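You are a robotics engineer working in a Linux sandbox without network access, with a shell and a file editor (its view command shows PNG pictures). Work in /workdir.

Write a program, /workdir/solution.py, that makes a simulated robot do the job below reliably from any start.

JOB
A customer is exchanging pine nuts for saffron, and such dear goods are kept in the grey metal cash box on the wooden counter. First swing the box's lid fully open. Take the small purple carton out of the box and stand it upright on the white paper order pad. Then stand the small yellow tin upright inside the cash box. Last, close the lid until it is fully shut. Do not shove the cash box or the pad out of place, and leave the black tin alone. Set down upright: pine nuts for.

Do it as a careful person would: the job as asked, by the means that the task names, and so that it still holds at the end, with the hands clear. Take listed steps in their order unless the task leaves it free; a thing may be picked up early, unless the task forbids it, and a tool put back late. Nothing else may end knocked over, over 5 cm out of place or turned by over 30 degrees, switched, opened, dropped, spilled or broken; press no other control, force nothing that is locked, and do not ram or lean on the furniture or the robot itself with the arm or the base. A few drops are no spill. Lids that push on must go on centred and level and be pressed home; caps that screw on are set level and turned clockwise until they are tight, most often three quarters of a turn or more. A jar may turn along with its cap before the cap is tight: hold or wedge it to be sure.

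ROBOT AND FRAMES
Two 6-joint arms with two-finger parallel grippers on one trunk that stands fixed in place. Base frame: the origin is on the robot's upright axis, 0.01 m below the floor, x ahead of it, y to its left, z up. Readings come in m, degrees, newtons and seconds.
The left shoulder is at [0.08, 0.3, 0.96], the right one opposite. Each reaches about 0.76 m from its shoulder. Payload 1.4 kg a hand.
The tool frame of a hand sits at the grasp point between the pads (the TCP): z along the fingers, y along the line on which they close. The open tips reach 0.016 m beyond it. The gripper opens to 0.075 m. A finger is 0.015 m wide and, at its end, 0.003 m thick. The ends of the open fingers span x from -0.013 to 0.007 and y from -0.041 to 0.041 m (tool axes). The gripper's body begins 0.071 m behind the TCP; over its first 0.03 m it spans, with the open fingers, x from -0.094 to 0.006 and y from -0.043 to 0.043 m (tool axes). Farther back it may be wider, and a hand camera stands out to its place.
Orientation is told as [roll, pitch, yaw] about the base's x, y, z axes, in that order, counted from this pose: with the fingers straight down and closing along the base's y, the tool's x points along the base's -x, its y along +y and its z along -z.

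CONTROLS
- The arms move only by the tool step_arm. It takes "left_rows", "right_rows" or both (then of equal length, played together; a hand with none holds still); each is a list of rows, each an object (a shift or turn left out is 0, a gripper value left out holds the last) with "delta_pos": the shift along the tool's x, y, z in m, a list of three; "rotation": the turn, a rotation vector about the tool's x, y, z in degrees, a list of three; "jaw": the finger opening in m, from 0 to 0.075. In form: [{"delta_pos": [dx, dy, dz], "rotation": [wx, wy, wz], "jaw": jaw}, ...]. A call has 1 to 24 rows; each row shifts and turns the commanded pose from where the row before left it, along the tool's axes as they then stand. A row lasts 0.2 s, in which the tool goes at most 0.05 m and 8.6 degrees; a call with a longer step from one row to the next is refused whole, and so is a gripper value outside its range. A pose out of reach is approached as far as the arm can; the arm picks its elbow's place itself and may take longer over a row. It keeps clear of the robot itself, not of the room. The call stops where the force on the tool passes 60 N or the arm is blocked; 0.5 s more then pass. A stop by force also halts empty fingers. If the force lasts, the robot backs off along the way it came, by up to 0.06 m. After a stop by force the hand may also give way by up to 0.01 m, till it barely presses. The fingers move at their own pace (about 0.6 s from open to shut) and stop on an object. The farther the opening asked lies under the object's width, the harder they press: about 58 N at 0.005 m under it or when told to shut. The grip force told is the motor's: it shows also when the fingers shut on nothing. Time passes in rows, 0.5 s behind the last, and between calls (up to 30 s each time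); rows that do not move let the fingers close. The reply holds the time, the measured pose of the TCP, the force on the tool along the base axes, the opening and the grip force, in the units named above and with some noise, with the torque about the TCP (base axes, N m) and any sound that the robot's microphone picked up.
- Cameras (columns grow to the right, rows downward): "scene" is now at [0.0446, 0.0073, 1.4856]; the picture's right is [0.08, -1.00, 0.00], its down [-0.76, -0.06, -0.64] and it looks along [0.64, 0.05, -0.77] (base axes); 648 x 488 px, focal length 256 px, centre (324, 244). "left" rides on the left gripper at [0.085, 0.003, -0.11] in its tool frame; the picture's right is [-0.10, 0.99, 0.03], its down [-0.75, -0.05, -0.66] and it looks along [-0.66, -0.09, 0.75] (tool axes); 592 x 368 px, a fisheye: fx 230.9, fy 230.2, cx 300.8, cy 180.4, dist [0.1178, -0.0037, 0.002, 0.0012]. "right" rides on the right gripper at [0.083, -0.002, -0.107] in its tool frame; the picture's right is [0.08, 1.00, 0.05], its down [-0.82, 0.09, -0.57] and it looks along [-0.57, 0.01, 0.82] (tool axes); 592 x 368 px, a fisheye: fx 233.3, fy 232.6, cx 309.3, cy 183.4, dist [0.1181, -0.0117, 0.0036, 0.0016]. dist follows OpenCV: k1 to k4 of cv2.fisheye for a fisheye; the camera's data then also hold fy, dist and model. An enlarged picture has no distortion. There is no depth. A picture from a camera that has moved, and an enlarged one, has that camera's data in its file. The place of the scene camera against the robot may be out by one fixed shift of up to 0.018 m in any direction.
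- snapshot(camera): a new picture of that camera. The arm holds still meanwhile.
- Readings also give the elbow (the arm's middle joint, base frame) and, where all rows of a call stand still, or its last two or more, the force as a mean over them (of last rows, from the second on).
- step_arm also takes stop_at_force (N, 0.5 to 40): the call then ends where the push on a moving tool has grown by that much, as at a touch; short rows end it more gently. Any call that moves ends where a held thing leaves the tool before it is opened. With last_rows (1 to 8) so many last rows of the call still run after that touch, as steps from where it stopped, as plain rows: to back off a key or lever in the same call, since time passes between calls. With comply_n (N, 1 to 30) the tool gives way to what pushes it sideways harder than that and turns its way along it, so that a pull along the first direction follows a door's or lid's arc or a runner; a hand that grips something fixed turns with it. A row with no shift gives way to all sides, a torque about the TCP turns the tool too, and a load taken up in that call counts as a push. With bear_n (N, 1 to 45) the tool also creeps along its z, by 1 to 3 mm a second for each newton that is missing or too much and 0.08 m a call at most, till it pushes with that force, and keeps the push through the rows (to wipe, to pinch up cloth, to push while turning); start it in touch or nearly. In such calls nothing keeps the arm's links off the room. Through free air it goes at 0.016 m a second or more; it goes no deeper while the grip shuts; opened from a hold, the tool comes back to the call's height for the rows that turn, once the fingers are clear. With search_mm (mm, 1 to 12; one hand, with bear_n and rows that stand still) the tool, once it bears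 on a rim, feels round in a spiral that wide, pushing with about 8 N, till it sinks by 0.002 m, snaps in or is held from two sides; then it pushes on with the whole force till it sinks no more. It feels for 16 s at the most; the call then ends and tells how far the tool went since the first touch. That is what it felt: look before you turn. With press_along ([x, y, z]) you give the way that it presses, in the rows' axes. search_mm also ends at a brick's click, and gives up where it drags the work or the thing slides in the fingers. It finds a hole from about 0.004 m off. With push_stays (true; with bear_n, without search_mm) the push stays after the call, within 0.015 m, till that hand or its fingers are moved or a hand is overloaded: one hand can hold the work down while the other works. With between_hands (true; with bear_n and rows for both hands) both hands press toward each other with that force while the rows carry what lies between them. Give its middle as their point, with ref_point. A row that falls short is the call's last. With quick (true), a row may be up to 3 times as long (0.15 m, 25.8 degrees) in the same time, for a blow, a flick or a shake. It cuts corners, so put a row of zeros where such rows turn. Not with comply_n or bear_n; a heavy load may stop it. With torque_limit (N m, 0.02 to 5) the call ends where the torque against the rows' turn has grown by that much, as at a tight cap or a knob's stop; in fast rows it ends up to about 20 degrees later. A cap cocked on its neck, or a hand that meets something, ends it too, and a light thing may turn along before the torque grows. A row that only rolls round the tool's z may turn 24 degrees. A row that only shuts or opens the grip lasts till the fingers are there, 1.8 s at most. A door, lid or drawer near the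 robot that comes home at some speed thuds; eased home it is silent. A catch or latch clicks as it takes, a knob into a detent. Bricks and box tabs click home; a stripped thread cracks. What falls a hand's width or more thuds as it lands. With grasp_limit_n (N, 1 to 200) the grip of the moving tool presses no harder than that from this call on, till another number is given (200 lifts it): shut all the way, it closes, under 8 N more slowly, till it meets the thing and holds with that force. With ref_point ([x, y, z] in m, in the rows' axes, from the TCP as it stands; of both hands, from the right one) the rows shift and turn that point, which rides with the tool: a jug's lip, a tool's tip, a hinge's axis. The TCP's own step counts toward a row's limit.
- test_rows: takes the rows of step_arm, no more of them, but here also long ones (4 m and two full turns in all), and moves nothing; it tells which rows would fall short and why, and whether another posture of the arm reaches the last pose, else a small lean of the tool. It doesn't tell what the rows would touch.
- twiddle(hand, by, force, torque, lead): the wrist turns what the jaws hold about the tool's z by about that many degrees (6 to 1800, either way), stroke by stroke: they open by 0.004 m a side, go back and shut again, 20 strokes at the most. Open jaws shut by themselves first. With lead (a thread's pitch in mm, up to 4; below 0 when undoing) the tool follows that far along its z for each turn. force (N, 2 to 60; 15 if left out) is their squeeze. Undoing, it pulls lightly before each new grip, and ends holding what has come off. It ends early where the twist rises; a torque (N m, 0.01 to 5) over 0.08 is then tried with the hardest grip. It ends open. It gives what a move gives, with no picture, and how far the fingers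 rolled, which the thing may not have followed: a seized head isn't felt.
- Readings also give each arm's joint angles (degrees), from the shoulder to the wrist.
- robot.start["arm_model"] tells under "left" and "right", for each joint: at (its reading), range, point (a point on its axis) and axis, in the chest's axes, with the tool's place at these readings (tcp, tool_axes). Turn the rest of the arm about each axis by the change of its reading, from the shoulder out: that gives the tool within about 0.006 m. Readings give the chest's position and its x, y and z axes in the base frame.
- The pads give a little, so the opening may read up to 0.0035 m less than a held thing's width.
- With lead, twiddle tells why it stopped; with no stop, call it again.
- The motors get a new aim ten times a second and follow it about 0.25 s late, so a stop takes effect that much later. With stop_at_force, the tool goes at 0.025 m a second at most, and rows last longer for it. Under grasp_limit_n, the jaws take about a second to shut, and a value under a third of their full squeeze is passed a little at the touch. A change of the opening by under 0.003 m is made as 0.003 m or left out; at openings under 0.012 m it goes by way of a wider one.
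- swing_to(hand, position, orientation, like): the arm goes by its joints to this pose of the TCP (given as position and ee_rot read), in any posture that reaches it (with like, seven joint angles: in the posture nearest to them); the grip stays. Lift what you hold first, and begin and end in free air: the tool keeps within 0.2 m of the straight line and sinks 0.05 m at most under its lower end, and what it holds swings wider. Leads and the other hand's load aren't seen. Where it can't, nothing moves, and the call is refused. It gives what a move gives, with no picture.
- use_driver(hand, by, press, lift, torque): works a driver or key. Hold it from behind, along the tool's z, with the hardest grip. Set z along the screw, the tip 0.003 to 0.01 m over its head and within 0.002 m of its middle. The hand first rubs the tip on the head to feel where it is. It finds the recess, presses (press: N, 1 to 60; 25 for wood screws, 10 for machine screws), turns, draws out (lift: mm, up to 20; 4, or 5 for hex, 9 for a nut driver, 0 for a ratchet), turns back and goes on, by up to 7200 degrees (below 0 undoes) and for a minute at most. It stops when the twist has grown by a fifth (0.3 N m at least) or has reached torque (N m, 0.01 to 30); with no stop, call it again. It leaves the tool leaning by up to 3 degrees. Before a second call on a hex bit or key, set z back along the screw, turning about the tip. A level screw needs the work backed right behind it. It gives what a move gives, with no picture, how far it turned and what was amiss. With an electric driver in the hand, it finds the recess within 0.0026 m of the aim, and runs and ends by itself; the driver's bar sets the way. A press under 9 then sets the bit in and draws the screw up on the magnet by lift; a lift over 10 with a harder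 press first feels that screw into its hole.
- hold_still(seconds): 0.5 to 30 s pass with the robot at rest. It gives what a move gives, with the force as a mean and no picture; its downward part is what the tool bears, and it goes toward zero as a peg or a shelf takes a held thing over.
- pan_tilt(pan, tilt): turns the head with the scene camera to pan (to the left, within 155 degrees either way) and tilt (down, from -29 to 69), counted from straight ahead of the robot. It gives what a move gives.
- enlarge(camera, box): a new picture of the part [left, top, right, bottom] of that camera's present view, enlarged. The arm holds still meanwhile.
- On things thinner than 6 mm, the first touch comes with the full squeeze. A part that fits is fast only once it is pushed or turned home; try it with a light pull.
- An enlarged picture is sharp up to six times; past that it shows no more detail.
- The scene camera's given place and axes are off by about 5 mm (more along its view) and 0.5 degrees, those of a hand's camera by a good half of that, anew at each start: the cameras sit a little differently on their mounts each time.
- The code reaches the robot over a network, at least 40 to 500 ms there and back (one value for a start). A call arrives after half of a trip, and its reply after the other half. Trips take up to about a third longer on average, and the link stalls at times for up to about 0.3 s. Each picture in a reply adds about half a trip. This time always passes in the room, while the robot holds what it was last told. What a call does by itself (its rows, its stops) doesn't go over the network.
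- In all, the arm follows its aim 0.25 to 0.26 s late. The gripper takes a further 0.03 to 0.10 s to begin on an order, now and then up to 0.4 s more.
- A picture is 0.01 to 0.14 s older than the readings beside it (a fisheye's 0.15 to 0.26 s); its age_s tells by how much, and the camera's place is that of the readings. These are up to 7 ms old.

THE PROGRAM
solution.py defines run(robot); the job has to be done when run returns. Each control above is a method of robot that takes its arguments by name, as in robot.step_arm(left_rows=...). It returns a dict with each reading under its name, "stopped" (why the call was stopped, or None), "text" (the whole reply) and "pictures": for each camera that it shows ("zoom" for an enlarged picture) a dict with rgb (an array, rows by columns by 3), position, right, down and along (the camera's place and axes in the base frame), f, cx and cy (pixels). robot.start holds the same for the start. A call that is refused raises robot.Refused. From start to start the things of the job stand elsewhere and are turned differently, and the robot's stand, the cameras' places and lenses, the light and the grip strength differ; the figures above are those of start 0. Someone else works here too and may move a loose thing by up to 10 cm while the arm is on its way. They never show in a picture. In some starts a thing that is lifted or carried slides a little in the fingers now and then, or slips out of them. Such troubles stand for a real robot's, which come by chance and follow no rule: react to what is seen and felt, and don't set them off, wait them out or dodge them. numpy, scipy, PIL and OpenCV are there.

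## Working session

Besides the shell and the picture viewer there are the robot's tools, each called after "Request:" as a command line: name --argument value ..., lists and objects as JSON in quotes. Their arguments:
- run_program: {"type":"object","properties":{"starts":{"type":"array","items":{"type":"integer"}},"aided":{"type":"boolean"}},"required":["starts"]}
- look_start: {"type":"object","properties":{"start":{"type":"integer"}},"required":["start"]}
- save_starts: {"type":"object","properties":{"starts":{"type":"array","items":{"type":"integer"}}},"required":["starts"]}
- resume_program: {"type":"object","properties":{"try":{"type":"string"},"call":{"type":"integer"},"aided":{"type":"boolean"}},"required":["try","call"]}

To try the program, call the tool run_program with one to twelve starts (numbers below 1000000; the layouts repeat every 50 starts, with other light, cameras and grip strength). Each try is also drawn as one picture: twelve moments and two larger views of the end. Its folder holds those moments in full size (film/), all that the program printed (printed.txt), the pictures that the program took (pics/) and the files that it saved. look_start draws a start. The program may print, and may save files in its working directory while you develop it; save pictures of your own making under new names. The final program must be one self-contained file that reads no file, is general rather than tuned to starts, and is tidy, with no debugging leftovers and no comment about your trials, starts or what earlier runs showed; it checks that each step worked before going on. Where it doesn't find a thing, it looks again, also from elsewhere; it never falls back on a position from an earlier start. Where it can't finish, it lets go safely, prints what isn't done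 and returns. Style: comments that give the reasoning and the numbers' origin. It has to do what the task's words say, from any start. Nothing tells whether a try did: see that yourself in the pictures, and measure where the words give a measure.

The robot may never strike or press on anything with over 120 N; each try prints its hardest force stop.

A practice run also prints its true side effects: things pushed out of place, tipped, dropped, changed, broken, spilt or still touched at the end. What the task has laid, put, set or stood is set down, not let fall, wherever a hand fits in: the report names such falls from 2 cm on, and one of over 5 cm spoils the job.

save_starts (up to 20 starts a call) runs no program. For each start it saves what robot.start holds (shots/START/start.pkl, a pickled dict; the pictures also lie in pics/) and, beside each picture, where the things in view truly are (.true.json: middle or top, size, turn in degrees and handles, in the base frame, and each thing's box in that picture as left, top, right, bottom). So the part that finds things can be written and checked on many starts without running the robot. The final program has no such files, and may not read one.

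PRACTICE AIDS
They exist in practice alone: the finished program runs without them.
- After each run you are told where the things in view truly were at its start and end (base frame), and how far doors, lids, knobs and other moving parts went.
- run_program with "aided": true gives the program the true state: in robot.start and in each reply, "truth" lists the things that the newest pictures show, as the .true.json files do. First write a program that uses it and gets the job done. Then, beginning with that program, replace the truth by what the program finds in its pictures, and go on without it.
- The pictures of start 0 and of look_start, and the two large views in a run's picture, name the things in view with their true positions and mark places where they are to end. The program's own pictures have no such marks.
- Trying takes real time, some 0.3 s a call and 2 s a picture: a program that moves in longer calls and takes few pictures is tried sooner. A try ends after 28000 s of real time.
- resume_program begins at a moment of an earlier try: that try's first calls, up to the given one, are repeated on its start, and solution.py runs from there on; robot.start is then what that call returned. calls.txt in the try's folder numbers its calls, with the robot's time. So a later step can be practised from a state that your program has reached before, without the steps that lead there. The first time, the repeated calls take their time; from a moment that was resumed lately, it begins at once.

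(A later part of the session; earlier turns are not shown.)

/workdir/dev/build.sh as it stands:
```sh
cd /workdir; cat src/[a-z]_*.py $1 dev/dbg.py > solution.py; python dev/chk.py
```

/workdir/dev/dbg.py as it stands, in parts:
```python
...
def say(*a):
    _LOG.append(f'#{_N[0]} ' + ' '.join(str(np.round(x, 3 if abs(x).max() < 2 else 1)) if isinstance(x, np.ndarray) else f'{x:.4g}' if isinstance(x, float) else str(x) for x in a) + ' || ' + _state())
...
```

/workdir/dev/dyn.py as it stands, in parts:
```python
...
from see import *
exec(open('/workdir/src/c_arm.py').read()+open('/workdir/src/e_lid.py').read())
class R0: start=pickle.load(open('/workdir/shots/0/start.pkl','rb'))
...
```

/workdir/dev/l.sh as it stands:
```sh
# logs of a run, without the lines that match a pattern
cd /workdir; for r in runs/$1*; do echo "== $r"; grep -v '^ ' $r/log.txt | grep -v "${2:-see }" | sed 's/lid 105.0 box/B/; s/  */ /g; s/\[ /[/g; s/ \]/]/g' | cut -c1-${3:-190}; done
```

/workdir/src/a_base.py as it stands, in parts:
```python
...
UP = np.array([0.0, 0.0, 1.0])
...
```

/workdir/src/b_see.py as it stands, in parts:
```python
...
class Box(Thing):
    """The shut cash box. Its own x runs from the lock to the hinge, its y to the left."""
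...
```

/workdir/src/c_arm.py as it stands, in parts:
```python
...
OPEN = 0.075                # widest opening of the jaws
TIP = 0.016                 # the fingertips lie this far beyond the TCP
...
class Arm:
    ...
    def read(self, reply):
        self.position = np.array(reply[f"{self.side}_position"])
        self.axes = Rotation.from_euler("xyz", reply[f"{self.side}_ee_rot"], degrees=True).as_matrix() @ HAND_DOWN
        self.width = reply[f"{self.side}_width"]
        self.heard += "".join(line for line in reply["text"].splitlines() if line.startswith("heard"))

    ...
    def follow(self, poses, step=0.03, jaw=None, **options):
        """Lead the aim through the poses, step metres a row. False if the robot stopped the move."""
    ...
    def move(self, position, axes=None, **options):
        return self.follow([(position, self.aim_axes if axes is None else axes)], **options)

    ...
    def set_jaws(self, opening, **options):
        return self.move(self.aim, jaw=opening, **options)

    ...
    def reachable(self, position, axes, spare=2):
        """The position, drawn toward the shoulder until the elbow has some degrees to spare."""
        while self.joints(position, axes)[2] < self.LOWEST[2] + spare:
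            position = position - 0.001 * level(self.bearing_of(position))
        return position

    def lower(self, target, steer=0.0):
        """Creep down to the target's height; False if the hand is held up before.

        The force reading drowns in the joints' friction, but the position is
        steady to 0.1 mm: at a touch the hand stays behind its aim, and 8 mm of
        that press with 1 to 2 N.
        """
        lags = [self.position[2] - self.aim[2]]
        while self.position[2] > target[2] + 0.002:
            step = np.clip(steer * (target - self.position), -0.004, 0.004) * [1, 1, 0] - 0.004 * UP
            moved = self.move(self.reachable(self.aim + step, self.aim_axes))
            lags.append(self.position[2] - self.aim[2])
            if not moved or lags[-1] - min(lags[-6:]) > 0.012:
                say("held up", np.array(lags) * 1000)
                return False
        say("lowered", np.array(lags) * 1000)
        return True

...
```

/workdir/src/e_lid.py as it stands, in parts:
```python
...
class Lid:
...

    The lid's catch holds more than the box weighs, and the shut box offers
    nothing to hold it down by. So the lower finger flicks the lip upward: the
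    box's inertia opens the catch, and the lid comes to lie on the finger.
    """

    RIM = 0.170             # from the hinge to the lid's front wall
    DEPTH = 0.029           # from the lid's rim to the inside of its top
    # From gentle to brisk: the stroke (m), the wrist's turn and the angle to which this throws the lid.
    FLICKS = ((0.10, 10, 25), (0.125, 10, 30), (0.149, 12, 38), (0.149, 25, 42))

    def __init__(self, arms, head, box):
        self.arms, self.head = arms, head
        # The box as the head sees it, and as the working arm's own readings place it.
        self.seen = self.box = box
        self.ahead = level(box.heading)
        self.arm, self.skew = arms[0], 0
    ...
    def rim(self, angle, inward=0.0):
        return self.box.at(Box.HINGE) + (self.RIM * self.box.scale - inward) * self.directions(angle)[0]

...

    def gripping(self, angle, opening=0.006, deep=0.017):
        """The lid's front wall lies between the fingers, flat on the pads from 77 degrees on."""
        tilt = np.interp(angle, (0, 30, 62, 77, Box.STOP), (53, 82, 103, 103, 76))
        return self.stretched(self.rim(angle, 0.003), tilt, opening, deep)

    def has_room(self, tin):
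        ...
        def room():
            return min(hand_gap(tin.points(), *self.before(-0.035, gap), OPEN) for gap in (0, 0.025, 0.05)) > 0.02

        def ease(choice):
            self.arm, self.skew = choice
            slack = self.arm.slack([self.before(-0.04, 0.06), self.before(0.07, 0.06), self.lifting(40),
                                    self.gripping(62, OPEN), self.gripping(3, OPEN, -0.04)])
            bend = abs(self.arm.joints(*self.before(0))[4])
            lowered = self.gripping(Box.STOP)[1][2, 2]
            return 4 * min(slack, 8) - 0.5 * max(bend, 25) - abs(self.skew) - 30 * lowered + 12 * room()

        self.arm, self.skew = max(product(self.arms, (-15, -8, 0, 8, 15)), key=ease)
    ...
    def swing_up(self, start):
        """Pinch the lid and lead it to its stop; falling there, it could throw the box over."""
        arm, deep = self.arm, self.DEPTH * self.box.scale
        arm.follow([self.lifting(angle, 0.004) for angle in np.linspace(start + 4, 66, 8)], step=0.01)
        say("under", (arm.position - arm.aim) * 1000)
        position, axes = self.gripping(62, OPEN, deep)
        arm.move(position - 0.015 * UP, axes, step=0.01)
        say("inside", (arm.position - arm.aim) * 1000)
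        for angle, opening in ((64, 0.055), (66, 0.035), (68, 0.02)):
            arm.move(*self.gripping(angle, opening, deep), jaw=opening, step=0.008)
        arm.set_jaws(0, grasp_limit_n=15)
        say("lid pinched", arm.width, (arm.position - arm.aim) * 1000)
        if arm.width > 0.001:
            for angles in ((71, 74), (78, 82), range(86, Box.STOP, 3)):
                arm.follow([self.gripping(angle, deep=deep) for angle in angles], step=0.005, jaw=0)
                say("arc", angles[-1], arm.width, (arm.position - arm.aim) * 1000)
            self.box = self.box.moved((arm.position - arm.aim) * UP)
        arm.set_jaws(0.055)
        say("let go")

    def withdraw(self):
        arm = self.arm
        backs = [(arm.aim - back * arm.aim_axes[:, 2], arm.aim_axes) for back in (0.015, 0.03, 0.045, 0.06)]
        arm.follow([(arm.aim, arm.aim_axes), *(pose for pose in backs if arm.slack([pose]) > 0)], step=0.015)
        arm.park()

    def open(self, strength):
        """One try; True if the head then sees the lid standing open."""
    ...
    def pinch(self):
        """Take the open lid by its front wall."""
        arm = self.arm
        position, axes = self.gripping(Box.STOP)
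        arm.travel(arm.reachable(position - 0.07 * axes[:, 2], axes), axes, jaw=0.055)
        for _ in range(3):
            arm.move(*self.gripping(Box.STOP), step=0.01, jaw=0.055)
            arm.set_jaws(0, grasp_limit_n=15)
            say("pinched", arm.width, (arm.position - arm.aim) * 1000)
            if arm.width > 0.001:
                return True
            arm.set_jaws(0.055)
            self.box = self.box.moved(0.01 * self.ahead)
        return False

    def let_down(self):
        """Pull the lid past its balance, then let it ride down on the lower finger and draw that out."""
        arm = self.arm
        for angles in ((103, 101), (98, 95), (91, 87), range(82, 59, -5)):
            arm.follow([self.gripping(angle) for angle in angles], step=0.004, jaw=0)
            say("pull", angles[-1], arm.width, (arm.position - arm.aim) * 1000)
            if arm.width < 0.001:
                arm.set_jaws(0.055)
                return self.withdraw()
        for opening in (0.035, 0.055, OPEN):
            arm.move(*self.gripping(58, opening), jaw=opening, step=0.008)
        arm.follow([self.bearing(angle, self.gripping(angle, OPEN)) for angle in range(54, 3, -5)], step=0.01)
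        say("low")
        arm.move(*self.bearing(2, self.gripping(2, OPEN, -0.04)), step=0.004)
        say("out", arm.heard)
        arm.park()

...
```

Request:
run_program --starts '[6,26,4,5,13]' --aided true

```text
start 6: the program ran to its end; ended at 255 s after 209 calls; force stops 0; side effects: zafferano was dropped, not set down; picture: runs/039_start6/film.png
truly, at the start (base frame, m): cash box lid middle [0.505, 0.047, 0.983], turned to -0.0 degrees (shut 0.0, open 105.0); saffron carton middle [0.489, 0.04, 0.942], turned 111.0 degrees; order pad middle [0.561, -0.221, 0.912], turned 72.0 degrees; pine nut tin middle [0.398, -0.216, 0.937], turned 122.0 degrees; pepper tin middle [0.39, -0.327, 0.937], turned 130.0 degrees; cash box middle [0.507, 0.047, 0.934], turned -69.0 degrees; cash register drawer release key middle [0.611, -0.417, 1.077], slid to -0.0 (shut 0.0, open 0.004); cash register void key middle [0.608, -0.365, 1.077], slid to -0.0 (shut 0.0, open 0.004); cash register total key middle [0.617, -0.521, 1.077], slid to -0.0 (shut 0.0, open 0.004); cash register drawer middle [0.625, -0.515, 0.943], slid to 0.0 (shut 0.0, open 0.24); cash register juice key middle [0.661, -0.414, 1.077], slid to -0.0 (shut 0.0, open 0.004); cash register chestnuts key middle [0.664, -0.466, 1.077], slid to -0.0 (shut 0.0, open 0.004); cash register bag key middle [0.658, -0.362, 1.077], slid to -0.0 (shut 0.0, open 0.004); cash register parsley key middle [0.667, -0.518, 1.077], slid to -0.0 (shut 0.0, open 0.004)
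truly, at the end (base frame, m): cash box lid middle [0.506, 0.047, 0.983], turned to -0.0 degrees (shut 0.0, open 105.0); saffron carton middle [0.565, -0.227, 0.946], turned 57.0 degrees; order pad middle [0.561, -0.221, 0.912], turned 72.0 degrees; pine nut tin middle [0.487, 0.053, 0.941], turned 138.0 degrees; pepper tin middle [0.39, -0.327, 0.937], turned 130.0 degrees; cash register drawer release key middle [0.611, -0.417, 1.077], slid to -0.0 (shut 0.0, open 0.004); cash register void key middle [0.608, -0.365, 1.077], slid to -0.0 (shut 0.0, open 0.004); cash register total key middle [0.617, -0.521, 1.077], slid to -0.0 (shut 0.0, open 0.004); cash register juice key middle [0.661, -0.414, 1.077], slid to -0.0 (shut 0.0, open 0.004); cash register bag key middle [0.658, -0.362, 1.077], slid to -0.0 (shut 0.0, open 0.004); cash register chestnuts key middle [0.664, -0.466, 1.077], slid to -0.0 (shut 0.0, open 0.004); cash register drawer middle [0.625, -0.515, 0.943], slid to 0.0 (shut 0.0, open 0.24); cash register parsley key middle [0.667, -0.518, 1.077], slid to -0.0 (shut 0.0, open 0.004); cash register wine key middle [0.711, -0.412, 1.077], slid to -0.0 (shut 0.0, open 0.004); cash register granita key middle [0.708, -0.36, 1.077], slid to -0.0 (shut 0.0, open 0.004); cash register oil key middle [0.714, -0.463, 1.077], slid to -0.0 (shut 0.0, open 0.004)
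truly, parts that move: cash box lid turns from 0 (shut) to 105 (open) degrees: -0 at the start, -0 to 105 on the way, -0 at the end; cash register drawer release key slides from 0 (shut) to 4 (open) mm: -0 at the start, -0 to -0 on the way, -0 at the end; cash register void key slides from 0 (shut) to 4 (open) mm: -0 at the start, -0 to -0 on the way, -0 at the end; cash register total key slides from 0 (shut) to 4 (open) mm: -0 at the start, -0 to -0 on the way, -0 at the end; cash register drawer slides from 0 (shut) to 240 (open) mm: 0 at the start, 0 to 0 on the way, 0 at the end; cash register juice key slides from 0 (shut) to 4 (open) mm: -0 at the start, -0 to -0 on the way, -0 at the end; cash register chestnuts key slides from 0 (shut) to 4 (open) mm: -0 at the start, -0 to -0 on the way, -0 at the end; cash register bag key slides from 0 (shut) to 4 (open) mm: -0 at the start, -0 to -0 on the way, -0 at the end

start 26: the program ran to its end; ended at 121 s after 95 calls; force stops 0; side effects: cash box tipped; zafferano tipped; cash box was pushed out of place; picture: runs/039_start26/film.png
truly, at the start (base frame, m): cash box lid middle [0.58, 0.147, 0.963], turned to -0.0 degrees (shut 0.0, open 105.0); saffron carton middle [0.563, 0.147, 0.924], turned 88.0 degrees; order pad middle [0.715, -0.14, 0.894], turned -93.0 degrees; pine nut tin middle [0.464, -0.125, 0.921], turned -171.0 degrees; pepper tin middle [0.484, -0.253, 0.921], turned 128.0 degrees; cash box middle [0.582, 0.146, 0.915], turned -92.0 degrees
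truly, at the end (base frame, m): cash box lid middle [0.804, 0.148, 0.904], turned to 105.0 degrees (shut 0.0, open 105.0); order pad middle [0.715, -0.14, 0.894], turned -93.0 degrees; pine nut tin middle [0.464, -0.125, 0.921], turned -171.0 degrees; cash box top [0.645, 0.142, 0.975], turned -88.0 degrees; pepper tin middle [0.484, -0.253, 0.921], turned 128.0 degrees
truly, parts that move: cash box lid turns from 0 (shut) to 105 (open) degrees: -0 at the start, -0 to 105 on the way, 105 at the end; cash register void key slides from 0 (shut) to 4 (open) mm: -0 at the start, -0 to -0 on the way, -0 at the end; cash register drawer release key slides from 0 (shut) to 4 (open) mm: -0 at the start, -0 to -0 on the way, -0 at the end; cash register bag key slides from 0 (shut) to 4 (open) mm: -0 at the start, -0 to -0 on the way, -0 at the end; cash register juice key slides from 0 (shut) to 4 (open) mm: -0 at the start, -0 to -0 on the way, -0 at the end
Failure('the purple carton is nowhere to be seen')

start 4: the program ran to its end; ended at 361 s after 236 calls; force stops 0; side effects: none; picture: runs/039_start4/film.png
truly, at the start (base frame, m): cash box lid middle [0.654, 0.168, 0.99], turned to -0.0 degrees (shut 0.0, open 105.0); saffron carton middle [0.635, 0.168, 0.944], turned 90.0 degrees; order pad middle [0.662, -0.06, 0.914], turned -57.0 degrees; pine nut tin middle [0.493, -0.117, 0.939], turned 6.0 degrees; pepper tin middle [0.489, -0.195, 0.939], turned 89.0 degrees; cash box middle [0.656, 0.168, 0.938], turned -90.0 degrees; cash register drawer middle [0.721, -0.411, 0.944], slid to 0.0 (shut 0.0, open 0.24)
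truly, at the end (base frame, m): cash box lid middle [0.659, 0.172, 0.99], turned to -0.0 degrees (shut 0.0, open 105.0); saffron carton middle [0.646, -0.063, 0.948], turned 134.0 degrees; order pad middle [0.662, -0.06, 0.914], turned -57.0 degrees; pine nut tin middle [0.638, 0.177, 0.944], turned 21.0 degrees; pepper tin middle [0.489, -0.195, 0.939], turned 89.0 degrees; cash register total key middle [0.712, -0.417, 1.078], slid to -0.0 (shut 0.0, open 0.004)
truly, parts that move: cash box lid turns from 0 (shut) to 105 (open) degrees: -0 at the start, -0 to 105 on the way, -0 at the end; cash register drawer slides from 0 (shut) to 240 (open) mm: 0 at the start, 0 to 0 on the way, 0 at the end; cash register drawer release key slides from 0 (shut) to 4 (open) mm: -0 at the start, -0 to -0 on the way, -0 at the end; cash register void key slides from 0 (shut) to 4 (open) mm: -0 at the start, -0 to -0 on the way, -0 at the end; cash register total key slides from 0 (shut) to 4 (open) mm: -0 at the start, -0 to -0 on the way, -0 at the end; cash register bag key slides from 0 (shut) to 4 (open) mm: -0 at the start, -0 to -0 on the way, -0 at the end; cash register granita key slides from 0 (shut) to 4 (open) mm: -0 at the start, -0 to -0 on the way, -0 at the end; cash register juice key slides from 0 (shut) to 4 (open) mm: -0 at the start, -0 to -0 on the way, -0 at the end

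start 5: the program ran to its end; ended at 306 s after 224 calls; force stops 0; side effects: cash box was pushed out of place; picture: runs/039_start5/film.png
truly, at the start (base frame, m): cash box lid middle [0.453, 0.084, 0.968], turned to -0.0 degrees (shut 0.0, open 105.0); saffron carton middle [0.435, 0.08, 0.926], turned 104.0 degrees; order pad middle [0.583, -0.133, 0.895], turned 142.0 degrees; pine nut tin middle [0.368, -0.167, 0.922], turned 52.0 degrees; pepper tin middle [0.363, -0.312, 0.922], turned 44.0 degrees; cash box middle [0.455, 0.085, 0.918], turned -76.0 degrees; cash register total key middle [0.644, -0.451, 1.06], slid to -0.0 (shut 0.0, open 0.004); cash register drawer release key middle [0.632, -0.348, 1.06], slid to -0.0 (shut 0.0, open 0.004); cash register void key middle [0.626, -0.296, 1.06], slid to -0.0 (shut 0.0, open 0.004); cash register drawer middle [0.652, -0.444, 0.926], slid to 0.0 (shut 0.0, open 0.24)
truly, at the end (base frame, m): cash box lid middle [0.448, -0.015, 0.968], turned to -0.0 degrees (shut 0.0, open 105.0); saffron carton middle [0.594, -0.155, 0.93], turned 100.0 degrees; order pad middle [0.591, -0.148, 0.895], turned 138.0 degrees; pine nut tin middle [0.448, -0.044, 0.926], turned 75.0 degrees; cash box top [0.45, -0.013, 0.896], turned -53.0 degrees; pepper tin middle [0.363, -0.312, 0.922], turned 44.0 degrees; cash register drawer release key middle [0.632, -0.348, 1.06], slid to -0.0 (shut 0.0, open 0.004); cash register total key middle [0.644, -0.451, 1.06], slid to -0.0 (shut 0.0, open 0.004); cash register void key middle [0.626, -0.296, 1.06], slid to -0.0 (shut 0.0, open 0.004); cash register chestnuts key middle [0.688, -0.394, 1.06], slid to -0.0 (shut 0.0, open 0.004); cash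 register juice key middle [0.682, -0.342, 1.06], slid to -0.0 (shut 0.0, open 0.004); cash register parsley key middle [0.694, -0.446, 1.06], slid to -0.0 (shut 0.0, open 0.004); cash register drawer middle [0.652, -0.444, 0.926], slid to 0.0 (shut 0.0, open 0.24); cash register bag key middle [0.676, -0.291, 1.06], slid to -0.0 (shut 0.0, open 0.004)
truly, parts that move: cash box lid turns from 0 (shut) to 105 (open) degrees: -0 at the start, -0 to 105 on the way, -0 at the end; cash register total key slides from 0 (shut) to 4 (open) mm: -0 at the start, -0 to -0 on the way, -0 at the end; cash register drawer release key slides from 0 (shut) to 4 (open) mm: -0 at the start, -0 to -0 on the way, -0 at the end; cash register void key slides from 0 (shut) to 4 (open) mm: -0 at the start, -0 to -0 on the way, -0 at the end; cash register drawer slides from 0 (shut) to 240 (open) mm: 0 at the start, 0 to 0 on the way, 0 at the end; cash register chestnuts key slides from 0 (shut) to 4 (open) mm: -0 at the start, -0 to -0 on the way, -0 at the end; cash register juice key slides from 0 (shut) to 4 (open) mm: -0 at the start, -0 to -0 on the way, -0 at the end; cash register parsley key slides from 0 (shut) to 4 (open) mm: -0 at the start, -0 to -0 on the way, -0 at the end

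start 13: the program ran to its end; ended at 423 s after 289 calls; force stops 0; side effects: cash box was pushed out of place; picture: runs/039_start13/film.png
truly, at the start (base frame, m): cash box lid middle [0.548, 0.096, 0.979], turned to -0.0 degrees (shut 0.0, open 105.0); saffron carton middle [0.531, 0.091, 0.939], turned 107.0 degrees; order pad middle [0.582, -0.228, 0.908], turned 36.0 degrees; pine nut tin middle [0.425, -0.197, 0.934], turned -165.0 degrees; cash box top [0.55, 0.097, 0.908], turned -73.0 degrees; pepper tin middle [0.444, -0.285, 0.934], turned 131.0 degrees; cash box middle [0.55, 0.097, 0.93], turned -73.0 degrees; cash register void key middle [0.666, -0.359, 1.072], slid to -0.0 (shut 0.0, open 0.004); cash register drawer release key middle [0.67, -0.411, 1.072], slid to -0.0 (shut 0.0, open 0.004); cash register drawer middle [0.686, -0.508, 0.938], slid to 0.0 (shut 0.0, open 0.24)
truly, at the end (base frame, m): cash box lid middle [0.715, 0.163, 1.036], turned to 105.0 degrees (shut 0.0, open 105.0); saffron carton middle [0.555, -0.229, 0.943], turned 91.0 degrees; order pad middle [0.582, -0.228, 0.908], turned 36.0 degrees; pine nut tin middle [0.573, 0.076, 0.938], turned -75.0 degrees; cash box top [0.596, 0.118, 0.908], turned -69.0 degrees; pepper tin middle [0.444, -0.285, 0.934], turned 131.0 degrees; cash register drawer release key middle [0.67, -0.411, 1.072], slid to -0.0 (shut 0.0, open 0.004); cash register void key middle [0.666, -0.359, 1.072], slid to -0.0 (shut 0.0, open 0.004); cash register total key middle [0.679, -0.515, 1.072], slid to -0.0 (shut 0.0, open 0.004); cash register juice key middle [0.72, -0.407, 1.072], slid to -0.0 (shut 0.0, open 0.004); cash register bag key middle [0.715,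 -0.355, 1.072], slid to -0.0 (shut 0.0, open 0.004); cash register chestnuts key middle [0.724, -0.459, 1.072], slid to -0.0 (shut 0.0, open 0.004); cash register drawer middle [0.686, -0.508, 0.938], slid to 0.0 (shut 0.0, open 0.24)
truly, parts that move: cash box lid turns from 0 (shut) to 105 (open) degrees: -0 at the start, -0 to 105 on the way, 105 at the end; cash register void key slides from 0 (shut) to 4 (open) mm: -0 at the start, -0 to -0 on the way, -0 at the end; cash register drawer release key slides from 0 (shut) to 4 (open) mm: -0 at the start, -0 to -0 on the way, -0 at the end; cash register drawer slides from 0 (shut) to 240 (open) mm: 0 at the start, 0 to 0 on the way, 0 at the end; cash register bag key slides from 0 (shut) to 4 (open) mm: -0 at the start, -0 to -0 on the way, -0 at the end; cash register juice key slides from 0 (shut) to 4 (open) mm: -0 at the start, -0 to -0 on the way, -0 at the end; cash register total key slides from 0 (shut) to 4 (open) mm: -0 at the start, -0 to -0 on the way, -0 at the end; cash register chestnuts key slides from 0 (shut) to 4 (open) mm: -0 at the start, -0 to -0 on the way, -0 at the end
Failure('the lid does not come down')
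```

```bash
cd /workdir && sh dev/l.sh 039 'see \|lock\| go \|lowered\|risen\|sight\|offset\|holding\|plan \|down \|touch' 150
```

```text
== runs/039_start13
#62 FLICK 0.125 10 [-6.7 2.2 -14.] || lid 32.2 box 7,5 y-2 t0 carton [0.538, 0.097, 0.939] t0 y105
#66 under [-7. 1.3 0.8] || lid 53.6 box 7,5 y-2 t0
#67 inside [2.7 -0.4 -16.3] || lid 55.1 box 7,5 y-2 t0
#71 lid pinched 0.0115 [-2.5 -0.2 -3.9] || lid 67.1 box 7,5 y-2 t0
#72 arc 74 0.0122 [-4.6 -0.8 1.2] || lid 72.3 box 8,6 y-1 t0 carton [0.539, 0.097, 0.939] t0 y106
#73 arc 82 0.0125 [-5.6 -0.6 1.3] || lid 78.6 box 10,6 y0 t0 carton [0.541, 0.097, 0.939] t0 y107
#74 arc 104 0.013 [-11. 7.9 7.7] || lid 84.9 box 46,21 y4 t0 carton [0.577, 0.111, 0.939] t0 y111
#78 pushed [33.3 -6.7 0.] || B 46,21 y4 t0
#80 wood behind 0.07987 || B 46,21 y4 t0
#105 gripped 0.036 0.03503 || B 46,21 y4 t0 carton [0.579, 0.112, 0.939] t0 y110
#120 held up [-11.7 -11.5 -12.8 -11.9 -8.2 -4.6 -0.6] || B 46,21 y4 t0 carton [0.466, -0.097, 0.936] t4 y133
#120 standing [4.1 -3.5 1.4] || B 46,21 y4 t0
#122 released || B 46,21 y4 t0 carton [0.467, -0.096, 0.935] t0 y133
#153 gripped 0.067 0.06598 || B 46,21 y4 t0 carton [0.466, -0.096, 0.935] t0 y134
#170 held up [-11. -11.3 -11. -11.4 -10.6 -7. -3.2 0.5 4.1] || B 46,21 y4 t0 carton [0.555, -0.229, 0.943] t0 y91
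#170 standing [-0.488 -0.184 -1.942] || B 46,21 y4 t0
#172 released || B 46,21 y4 t0
#202 gripped 0.0449 0.04662 || B 46,21 y4 t0
#222 held up [-5.8 -6.4 -5.5 -4.5 -3.1 -4.1 -2.8 -0.2 3.6 7.7 11.6] || B 46,21 y4 t0 tin [0.572, 0.075, 0.939] t4 y-75
#222 standing [5.8 -2.9 -6.4] || B 46,21 y4 t0
#224 released || B 46,21 y4 t0 tin [0.573, 0.076, 0.938] t0 y-75
#233 pinched 0.0005 [-4.5 1.3 7.9] || B 46,21 y4 t0
#236 pinched 0 [-3.7 1.8 4.] || B 46,21 y4 t0
#239 pinched 0 [-3.7 1.8 6.6] || B 46,21 y4 t0
#244 wood behind 0.08164 || B 46,21 y4 t0
#248 pinched 0 [-2.8 3.1 0.8] || B 46,21 y4 t0
#251 pinched 0 [-1.4 3.7 -5.7] || B 46,21 y4 t0
#254 pinched 0 [-1.2 3.5 -5.2] || B 46,21 y4 t0
#259 wood behind 0.08071 || B 46,21 y4 t0
#263 pinched 0 [-1.4 3.2 -1.9] || B 46,21 y4 t0
#266 pinched 0 [-0.8 4.1 -5.6] || B 46,21 y4 t0
#269 pinched 0 [-1.4 4.4 -2.6] || B 46,21 y4 t0
#274 wood behind 0.08076 || B 46,21 y4 t0
#278 pinched 0 [-1.5 2.8 -0.5] || B 46,21 y4 t0
#281 pinched 0 [-1.5 2.9 1.2] || B 46,21 y4 t0
#284 pinched 0 [-0.4 4. -7.2] || B 46,21 y4 t0
#289 wood behind 0.08304 || B 46,21 y4 t0
Traceback (most recent call last):
<run_path>.Failure: the lid does not come down

#289 end || B 46,21 y4 t0
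== runs/039_start26
#63 FLICK 0.125 10 [-3.8 -1.1 3.3] || lid 38.6 box 1,-1 y0 t0 carton [0.564, 0.146, 0.924] t0 y88
#67 under [-6. -2.3 -3.6] || lid 51.3 box 1,-1 y0 t0
#68 inside [1.7 1.6 -11.4] || lid 55.9 box 1,-1 y0 t0
#72 lid pinched 0.0228 [-2.8 1. -4.7] || lid 66.4 box 1,-1 y0 t0 carton [0.565, 0.146, 0.924] t0 y88
#73 arc 74 0.0229 [-2.7 0.9 -7.4] || lid 49.1 box 12,-1 y0 t18 carton [0.588, 0.145, 0.948] t18 y88
#74 arc 82 0.017 [-1.8 1. -18.2] || lid 28.7 box 35,-2 y0 t40 carton [0.668, 0.143, 0.928] t47 y88
#75 arc 104 0.011 [-3.5 1.2 -22.9] || lid 17.0 box 69,-3 y1 t68 carton [0.683, 0.143, 0.919] t74 y89
#79 pushed [-41.7 -36.7 0.] || B 84,-13 y4 t68 carton [0.695, 0.136, 0.932] t76 y92
#81 wood behind 0.2453 || B 84,-13 y4 t68
Traceback (most recent call last):
<run_path>.Failure: the purple carton is nowhere to be seen

#95 end || B 83,-3 y4 t69
== runs/039_start4
#48 FLICK 0.125 10 [-8.5 -1.7 -9.6] || lid 34.5 box 1,0 y0 t0 carton [0.637, 0.167, 0.944] t0 y90
#52 under [-4.8 -2.8 -1.7] || lid 56.5 box 1,0 y0 t0
#53 inside [1.4 -0.1 -12.4] || lid 59.9 box 1,0 y0 t0
#57 lid pinched 0.0122 [-1.4 -2. -4.5] || lid 70.4 box 1,0 y0 t0
#58 arc 74 0.0141 [-3.4 -1.8 -0.6] || lid 76.1 box 1,0 y0 t0
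#59 arc 82 0.0148 [-3.4 -2.1 -1.5] || lid 84.2 box 2,0 y0 t0
#60 arc 104 0.0222 [0.1 -6. -8.7] || B 8,4 y-3 t0 carton [0.644, 0.173, 0.945] t0 y87
#64 pushed [8.3 8.3 0.] || B 8,4 y-3 t0 carton [0.644, 0.173, 0.944] t0 y87
#66 wood behind 0 || B 8,4 y-3 t0
#92 gripped 0.0662 0.06641 || B 8,4 y-3 t0 carton [0.644, 0.171, 0.944] t0 y86
#112 held up [-2.6 -0.9 -1. 0.1 2.3 1.8 3.7 6.9 10.6 14.4] || B 8,4 y-3 t0 carton [0.487, 0.009, 0.94] t0 y90
#112 standing [4.8 -3.6 -3.6] || B 8,4 y-3 t0
#114 released || B 8,4 y-3 t0
#144 gripped 0.0659 0.06683 || B 8,4 y-3 t0
#159 held up [-14.8 -14.1 -14.2 -13. -11.5 -7.6 -4.2 -0.6] || B 8,4 y-3 t0 carton [0.646, -0.063, 0.949] t2 y134
#159 standing [4.3 2. 1.4] || B 8,4 y-3 t0
#161 released || B 8,4 y-3 t0 carton [0.646, -0.063, 0.948] t0 y134
#192 gripped 0.044 0.04734 || B 8,4 y-3 t0 tin [0.493, -0.118, 0.939] t0 y6
#212 held up [-7.6 -6.2 -6.6 -7.4 -4.9 -5.5 -3. -2.4 1.6 5.4 9.3] || B 8,4 y-3 t0 tin [0.64, 0.178, 0.944] t2 y21
#212 standing [4.6 -0.5 -8.7] || B 8,4 y-3 t0
#214 released || B 8,4 y-3 t0 tin [0.64, 0.177, 0.944] t0 y20
#223 pinched 0.0152 [-1.9 -2.2 6.3] || B 9,4 y-3 t0
#224 pull 101 0.0133 [1. -2. 7.7] || lid 102.6 box 8,4 y-3 t0
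#225 pull 95 0.0118 [1.1 -3. 9.6] || lid 97.2 box 8,4 y-3 t0
#226 pull 87 0.0118 [1. -1.7 9.4] || lid 89.3 box 8,4 y-3 t0
#227 pull 62 0.0111 [1.7 1.9 12.4] || lid 65.9 box 8,4 y-3 t0
#231 low || lid 2.4 box 6,4 y-2 t0 tin [0.637, 0.177, 0.944] t0 y21
#232 !! None ['heard: click'] || lid -0.0 box 6,4 y-2 t0 tin [0.638, 0.177, 0.944] t0 y21
#232 out heard: click || lid -0.0 box 6,4 y-2 t0
#236 wood behind 1 || lid -0.0 box 6,4 y-2 t0
#236 end || lid -0.0 box 6,4 y-2 t0
== runs/039_start5
#68 FLICK 0.125 10 [-10.4 3.3 -9.] || lid 32.7 box 2,1 y-1 t0 carton [0.438, 0.082, 0.926] t0 y103
#72 under [-6.9 0.7 -9.4] || lid 50.3 box 2,1 y-1 t0
#73 inside [2.4 -0.1 -10.1] || lid 54.2 box 2,1 y-1 t0
#77 lid pinched 0.0137 [-2.5 0.7 -3.3] || lid 63.3 box 2,1 y-1 t0
#78 arc 74 0.0149 [-4. 0.1 3.] || lid 69.0 box 2,1 y-1 t0
#79 arc 82 0.0151 [-3.5 -0.2 4.9] || lid 77.7 box 2,1 y-1 t0
#80 arc 104 0.0146 [-2.1 -1.8 9.5] || lid 101.3 box 2,1 y-1 t0
#84 pushed [1.7 3.3 0.] || B 2,1 y-1 t0
#86 wood behind 0 || B 2,1 y-1 t0
#111 held up [-5.5 -1.2 3.1 3.7 8.2] || B 2,1 y-1 t0
#131 gripped 0.0677 0.06558 || B 2,1 y-1 t0 carton [0.439, 0.08, 0.927] t2 y101
#149 held up [-9.7 -9.1 -8.3 -8.3 -8.5 -5.8 -2.5 0.6 3.2 6.6] || B 2,1 y-1 t0 carton [0.589, -0.141, 0.932] t3 y104
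#149 standing [4.3 2.2 -3.4] || B 2,1 y-1 t0
#151 released || B 2,1 y-1 t0 carton [0.588, -0.14, 0.93] t0 y104
#185 gripped 0.0458 0.04719 || B 2,1 y-1 t0 tin [0.37, -0.172, 0.923] t1 y54
#202 held up [-9.3 -8.7 -7.7 -7.8 -7.1 -3.6 -0.1 3.4 7.3] || B 2,1 y-1 t0 tin [0.443, 0.051, 0.927] t3 y55
#202 standing [6.6 4.7 1.3] || B 2,1 y-1 t0
#204 released || B 2,1 y-1 t0 tin [0.443, 0.051, 0.926] t0 y54
#213 pinched 0.0098 [-2.5 0.3 2.] || B 2,1 y-1 t0
#214 pull 101 0.0098 [2.9 3. -0.4] || lid 103.3 box 2,1 y-1 t0
#215 pull 95 0.0098 [0.9 3.9 -0.8] || lid 96.7 box 2,1 y-1 t0
#216 pull 87 0.0098 [0.9 2.9 -2.] || lid 88.1 box 2,1 y-1 t0
#217 !! stopped in row 20 (right hand): the held thing left the tool; the commanded pose is now the measured one [] || lid 62.3 box 2,1 y-1 t0
#217 pull 62 0 [0. 0. 0.] || lid 62.3 box 2,1 y-1 t0
#221 !! None ['heard: click'] || lid -0.0 box -15,-11 y1 t0 carton [0.594, -0.155, 0.93] t0 y100 tin [0.448, -0.044, 0.926] t0 y75
#224 wood behind 1 || lid -0.0 box -15,-11 y1 t0
#224 end || lid -0.0 box -15,-11 y1 t0
== runs/039_start6
#60 FLICK 0.125 10 [-8.1 -0.3 -10.8] || lid 34.5 box 4,3 y-1 t0 carton [0.492, 0.043, 0.942] t0 y110
#64 under [-6.2 1.1 -1.5] || lid 55.2 box 4,3 y-1 t0
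#65 inside [1.7 1.2 -14.9] || lid 57.0 box 4,3 y-1 t0
#69 lid pinched 0.013 [-3.2 2.3 -8.2] || lid 67.2 box 3,3 y0 t0 carton [0.492, 0.043, 0.942] t0 y111
#70 arc 74 0.0146 [-4.7 1.2 -3.3] || lid 73.0 box 3,3 y0 t0
#71 arc 82 0.0151 [-4.2 0.9 -3.2] || lid 81.7 box 3,3 y0 t0
#72 arc 104 0.0148 [-6.6 -1.2 -0.9] || lid 104.6 box 3,3 y0 t0
#76 pushed [3.3 3.3 0.] || B 3,3 y0 t0
#78 wood behind 0 || B 3,3 y0 t0
#93 held up [-5.7 -1.9 3.5 9.] || B 3,3 y0 t0
#106 held up [5.3 5.7 6.3 8.8 6.2 9.1 13. 16.6 20.3] || B 3,3 y0 t0
#127 gripped 0.0666 0.06544 || B 3,3 y0 t0 carton [0.493, 0.04, 0.942] t0 y108
#133 held up [-10.9 -6.4 -1.9 1.1] || B 3,3 y0 t0 carton [0.566, -0.227, 0.992] t1 y57
#133 standing [-0.3 0.9 39.1] || B 3,3 y0 t0
#135 released || B 3,3 y0 t0 carton [0.565, -0.227, 0.946] t0 y57
#168 gripped 0.0442 0.04533 || B 3,3 y0 t0 tin [0.398, -0.218, 0.937] t0 y121
#185 held up [-6.9 -7.7 -4.6 -5.4 -1.7 2.2 5.8] || B 3,3 y0 t0 tin [0.49, 0.055, 0.942] t1 y136
#185 standing [5.7 4.2 -0.2] || B 3,3 y0 t0
#187 released || B 3,3 y0 t0 tin [0.49, 0.055, 0.941] t0 y137
#196 pinched 0.0133 [-7.9 3. 1.] || B 4,3 y-1 t0
#197 pull 101 0.0135 [-4.3 5. 0.1] || lid 102.5 box 4,3 y-1 t0
#198 pull 95 0.0133 [-4.1 5.8 -0.1] || lid 96.2 box 4,3 y-1 t0
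#199 pull 87 0.013 [-4.8 6.4 -0.5] || lid 87.5 box 4,3 y-1 t0
#200 pull 62 0.012 [-6. 6.9 -0.3] || lid 62.0 box 4,3 y-1 t0
#204 low || lid 4.9 box 1,1 y0 t0 tin [0.487, 0.053, 0.941] t0 y138
#205 !! None ['heard: click'] || lid -0.0 box 1,1 y0 t0
#205 out heard: click || lid -0.0 box 1,1 y0 t0
#209 wood behind 1 || lid -0.0 box 1,1 y0 t0
#209 end || lid -0.0 box 1,1 y0 t0
```

```bash
cd /workdir && ls runs | tr '\n' ' '; echo; for r in runs/03[0-8]*; do if [ -f $r/log.txt ]; then n=$(grep -c 'lid 105.0 box [-0-9,]* y[-0-9]* t[1-9]' $r/log.txt); if [ $n -gt 0 ]; then echo $r $n; grep -B3 -m1 'lid 105.0 box [-0-9,]* y[-0-9]* t[1-9]' $r/log.txt | cut -c1-150; fi; fi; done
```

```text
002_start1 005_start0 005_start47 006_start0 007_start0 008_start0 008_start3 009_start5 009_start6 010_start6 011_start0 012_start0 013_start0 014_start0 015_start0 016_start0 017_start0 018_start0 019_start0 020_start0 021_start0 021_start2 021_start3 021_start5 022_start14 022_start3 023_start0 023_start3 024_start0 024_start3 025_start0 025_start2 025_start3 025_start5 025_start7 025_start8 026_start2 026_start5 027_start2 027_start5 028_start2 028_start4 029_start2 029_start4 030_start1 030_start2 031_start19 031_start26 031_start29 031_start33 031_start4 031_start6 032_start0 032_start13 032_start3 032_start30 032_start37 032_start45 032_start49 032_start5 032_start7 032_start8 033_start0 033_start26 033_start4 033_start6 034_start13 034_start26 034_start3 034_start4 034_start5 034_start6 035_start13 035_start26 035_start3 035_start37 035_start4 035_start5 035_start6 036_start13 036_start26 036_start37 036_start5 036_start76 037_start126 037_start13 037_start26 037_start37 037_start5 037_start54 038_start126 039_start13 039_start26 039_start4 039_start5 039_start6 
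runs/031_start26 6
#63 arc 60 [-4.2 -1.1  9.7] || lid 59.4 box -1,0 y0 t0
#64 arc 70 [-5.  -1.9  8.9] || lid 68.0 box -1,0 y0 t0
#65 arc 76 [-5.7 -1.3 10.3] || lid 73.5 box -1,0 y0 t0
#66 arc 100 [-3.9 -0.3  9.8] || lid 105.0 box 73,-13 y4 t69 carton [0.828, 0.098, 0.924] t96 y95
runs/031_start4 2
#304 !! stopped in row 5 (left hand): the held thing left the tool; the commanded pose is now the measured one [] || lid 105.0 box 3,0 y0 t0 tin [0.63
#308 wood behind 0 || lid 105.0 box 3,0 y0 t0
#308 pinch plan 5 0.02 96 5.624 || lid 105.0 box 3,0 y0 t0
#312 pinched 0.0211 [-0.9 -3.3 -2.2] || lid 105.0 box 5,0 y0 t1 tin [0.636, 0.169, 0.946] t1 y20
runs/033_start4 1
#50 arc 80 [-3.8 -3.6  0.6] || lid 63.3 box 2,0 y0 t0
#51 arc 85 [-4.4 -3.   2. ] || lid 69.6 box 2,0 y0 t0
#52 arc 90 [-4.9 -3.1  7. ] || lid 76.9 box 2,0 y0 t0
#55 arc 95 [-3.2 -2.9  4.1] || lid 105.0 box 2,0 y0 t1 carton [0.662, 0.1, 0.945] t1 y91
```

View /workdir/runs/039_start26/film.png

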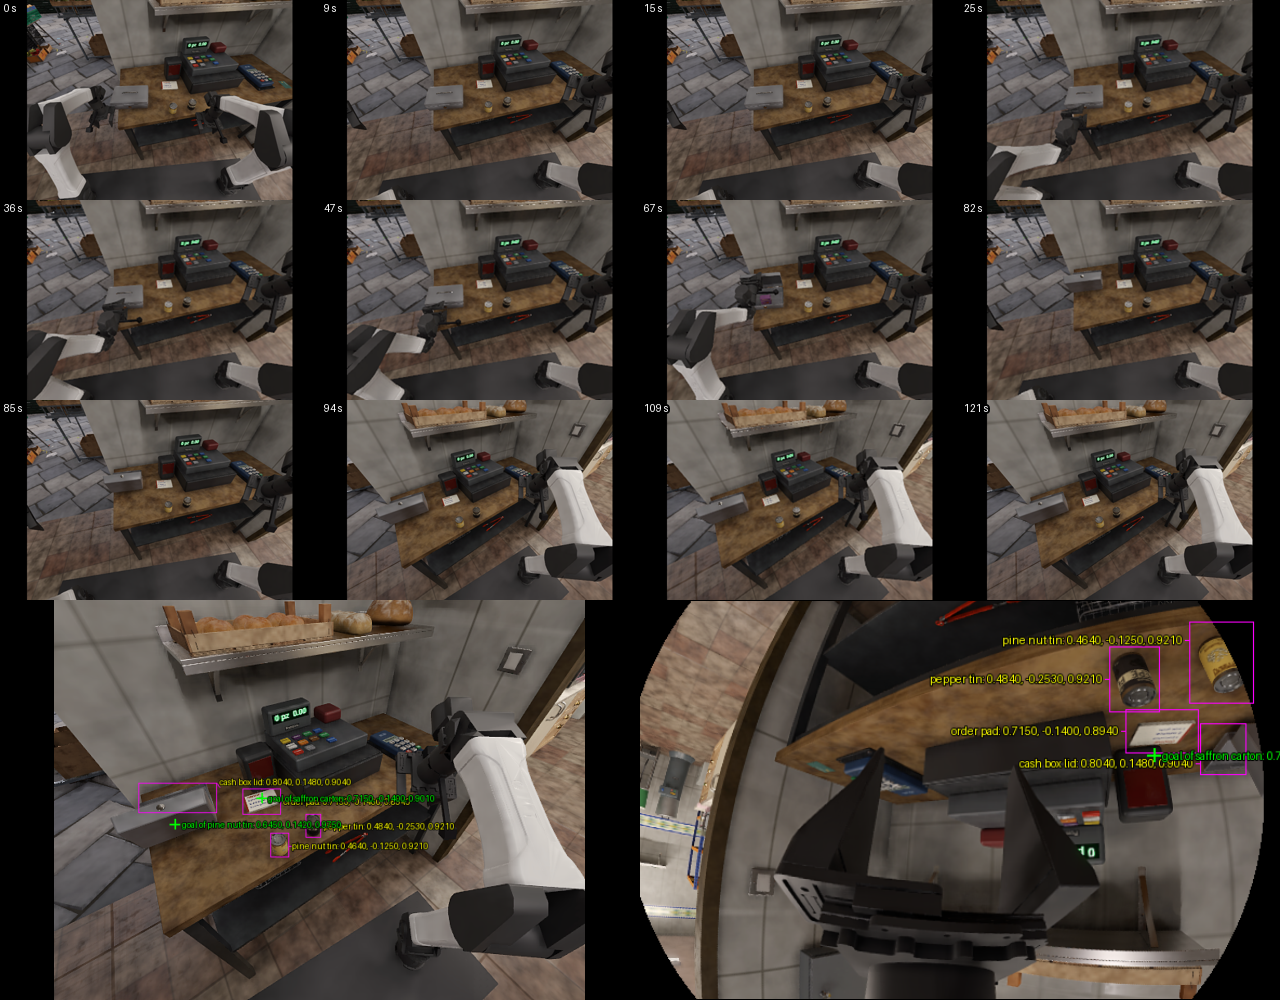

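```bash
cd /workdir && python - <<'E'
import re
p='src/e_lid.py'; s=open(p).read()
s=s.replace('''        arm.set_jaws(0, grasp_limit_n=15)
        say("lid pinched", arm.width, (arm.position - arm.aim) * 1000)
        if arm.width > 0.001:
            for angles in ((71, 74), (78, 82), range(86, Box.STOP, 3)):
                arm.follow([self.gripping(angle, deep=deep) for angle in angles], step=0.005, jaw=0)
                say("arc", angles[-1], arm.width, (arm.position - arm.aim) * 1000)
            self.box = self.box.moved((arm.position - arm.aim) * UP)
''','''        arm.set_jaws(0, grasp_limit_n=self.PINCH)
        say("lid pinched", arm.width, (arm.position - arm.aim) * 1000)
        for angles in ((71, 74), (78, 82), (86, 89), (92, 95), (98, 101), (104,)):
            arm.follow([self.gripping(angle, deep=deep) for angle in angles], step=0.005, jaw=0)
            say("arc", angles[-1], arm.width, (arm.position - arm.aim) * 1000)
        self.box = self.box.moved((arm.position - arm.aim) * UP)
''')
s=s.replace('''    # From gentle to brisk''','''    PINCH = 4               # N: holds the lid's weight, yet lets it pivot between the pads
    # From gentle to brisk''')
s=s.replace('''            arm.move(*self.gripping(Box.STOP), step=0.01, jaw=0.055)
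            arm.set_jaws(0, grasp_limit_n=15)''','''            arm.move(*self.gripping(Box.STOP), step=0.01, jaw=0.055)
            arm.set_jaws(0, grasp_limit_n=self.PINCH)''')
s=s.replace('''            if arm.width < 0.001:
                arm.set_jaws(0.055)
                return self.withdraw()
''','')
s=s.replace("def gripping(self, angle, opening=0.006, deep=0.017):","def gripping(self, angle, opening=0.006, deep=0.023):")
s=s.replace("self.gripping(angle, OPEN)) for angle in range(54, 3, -5)","self.gripping(angle, OPEN, 0.017)) for angle in range(54, 3, -5)")
s=s.replace('''            lowered = self.gripping(Box.STOP)[1][2, 2]
            return 4 * min(slack, 8) - 0.5 * max(bend, 25) - abs(self.skew) - 30 * lowered + 12 * room()
''','''            position, axes = self.gripping(Box.STOP, deep=TIP)
            short = np.linalg.norm(position - self.rim(Box.STOP))
            return (4 * min(slack, 8) - 0.5 * max(bend, 25) - abs(self.skew) - 30 * axes[2, 2] - 2000 * short
                    + 12 * room())
''')
open(p,'w').write(s)
p='src/c_arm.py'; s=open(p).read()
s=s.replace('''        lags = [self.position[2] - self.aim[2]]
        while''','''        top, lags = self.position[2], [self.position[2] - self.aim[2]]
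        while''')
s=s.replace('''            moved = self.move(self.reachable(self.aim + step, self.aim_axes))
            lags.append(self.position[2] - self.aim[2])
            if not moved or lags[-1] - min(lags[-6:]) > 0.012:
''','''            stuck = self.position[2] > top - 0.003 and self.aim[2] > top - 0.008
            moved = self.move(self.reachable(self.aim + step, self.aim_axes))
            # At first the joints stick, until the aim leads by some mm.
            lags = [*([] if stuck else lags), self.position[2] - self.aim[2]]
            if not moved or lags[-1] - min(lags[-6:]) > 0.012:
''')
open(p,'w').write(s)
E
sh dev/build.sh; cat dev/t22.py; cd dev; python t22.py 2>&1 | tail -52 | cut -c1-100 | paste - - 
```

```text
from dyn import *
import dyn
dyn.say=lambda *a:None
A=[Arm(R0,'left'),Arm(R0,'right')]; o=[]
for s in range(50):
    L=layout(s); T=true_things(L['T']); box=true_box(L); lid=Lid(A,None,box); r=lid.has_room(T[Tin]); a=lid.arm
    sl=[a.slack([p]) for p in (lid.before(0.07,0.05),lid.lifting(66),lid.gripping(62,OPEN),lid.gripping(3,OPEN),lid.gripping(3,OPEN,-.04))]
    o.append(f"{s}:{a.side[0]}{lid.skew}q{a.joints(*lid.before(0))[4]:.0f}{'' if r else '*'}t{90+np.degrees(np.arcsin(lid.gripping(105)[1][2,2])):.0f}"+(f"{np.round(sl)}" if min(sl)<5 else ''))
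print(*o)
0:l0q29t76 1:r8q-34t76 2:l0q-6t76 3:l0q36t76 4:l0q14t93 5:r8q-34t76 6:r0q-22t76 7:r8q-27t77 8:r8q-27	
```

```bash
cd /workdir/dev; python t22.py 2>&1 | tail -3
```

```text
0:l0q29t76 1:r8q-34t76 2:l0q-6t76 3:l0q36t76 4:l0q14t93 5:r8q-34t76 6:r0q-22t76 7:r8q-27t77 8:r8q-27t78 9:l0q27t84 10:l0q23t76 11:l0q3t76 12:l0q33t76 13:r0q-29t92 14:r0q-34t76 15:l0q34t76 16:l-8q25t76 17:l0q32t76 18:l0q31t76 19:l-15q30*t76 20:l-8q33t77 21:l-8q18t76 22:l-15q28t76 23:l-8q32t76 24:l-8q23t76 25:r8q-26t76 26:l0q17t76 27:r0q-32*t76 28:l-15q28t76 29:l-8q26*t103 30:l0q-11t76 31:l0q10t76 32:l0q12t80 33:r0q-16*t78 34:r8q-23t76 35:l-8q30t76 36:l0q27t76 37:r8q-34t76 38:r0q-25*t76 39:r8q-26t76 40:l0q18t76 41:l0q28t76 42:l0q34t76 43:r0q-24t77 44:l-8q-9t86 45:l0q12t76 46:l0q28t76 47:l-8q-26t76 48:l-8q33t76 49:r0q-30t76
```

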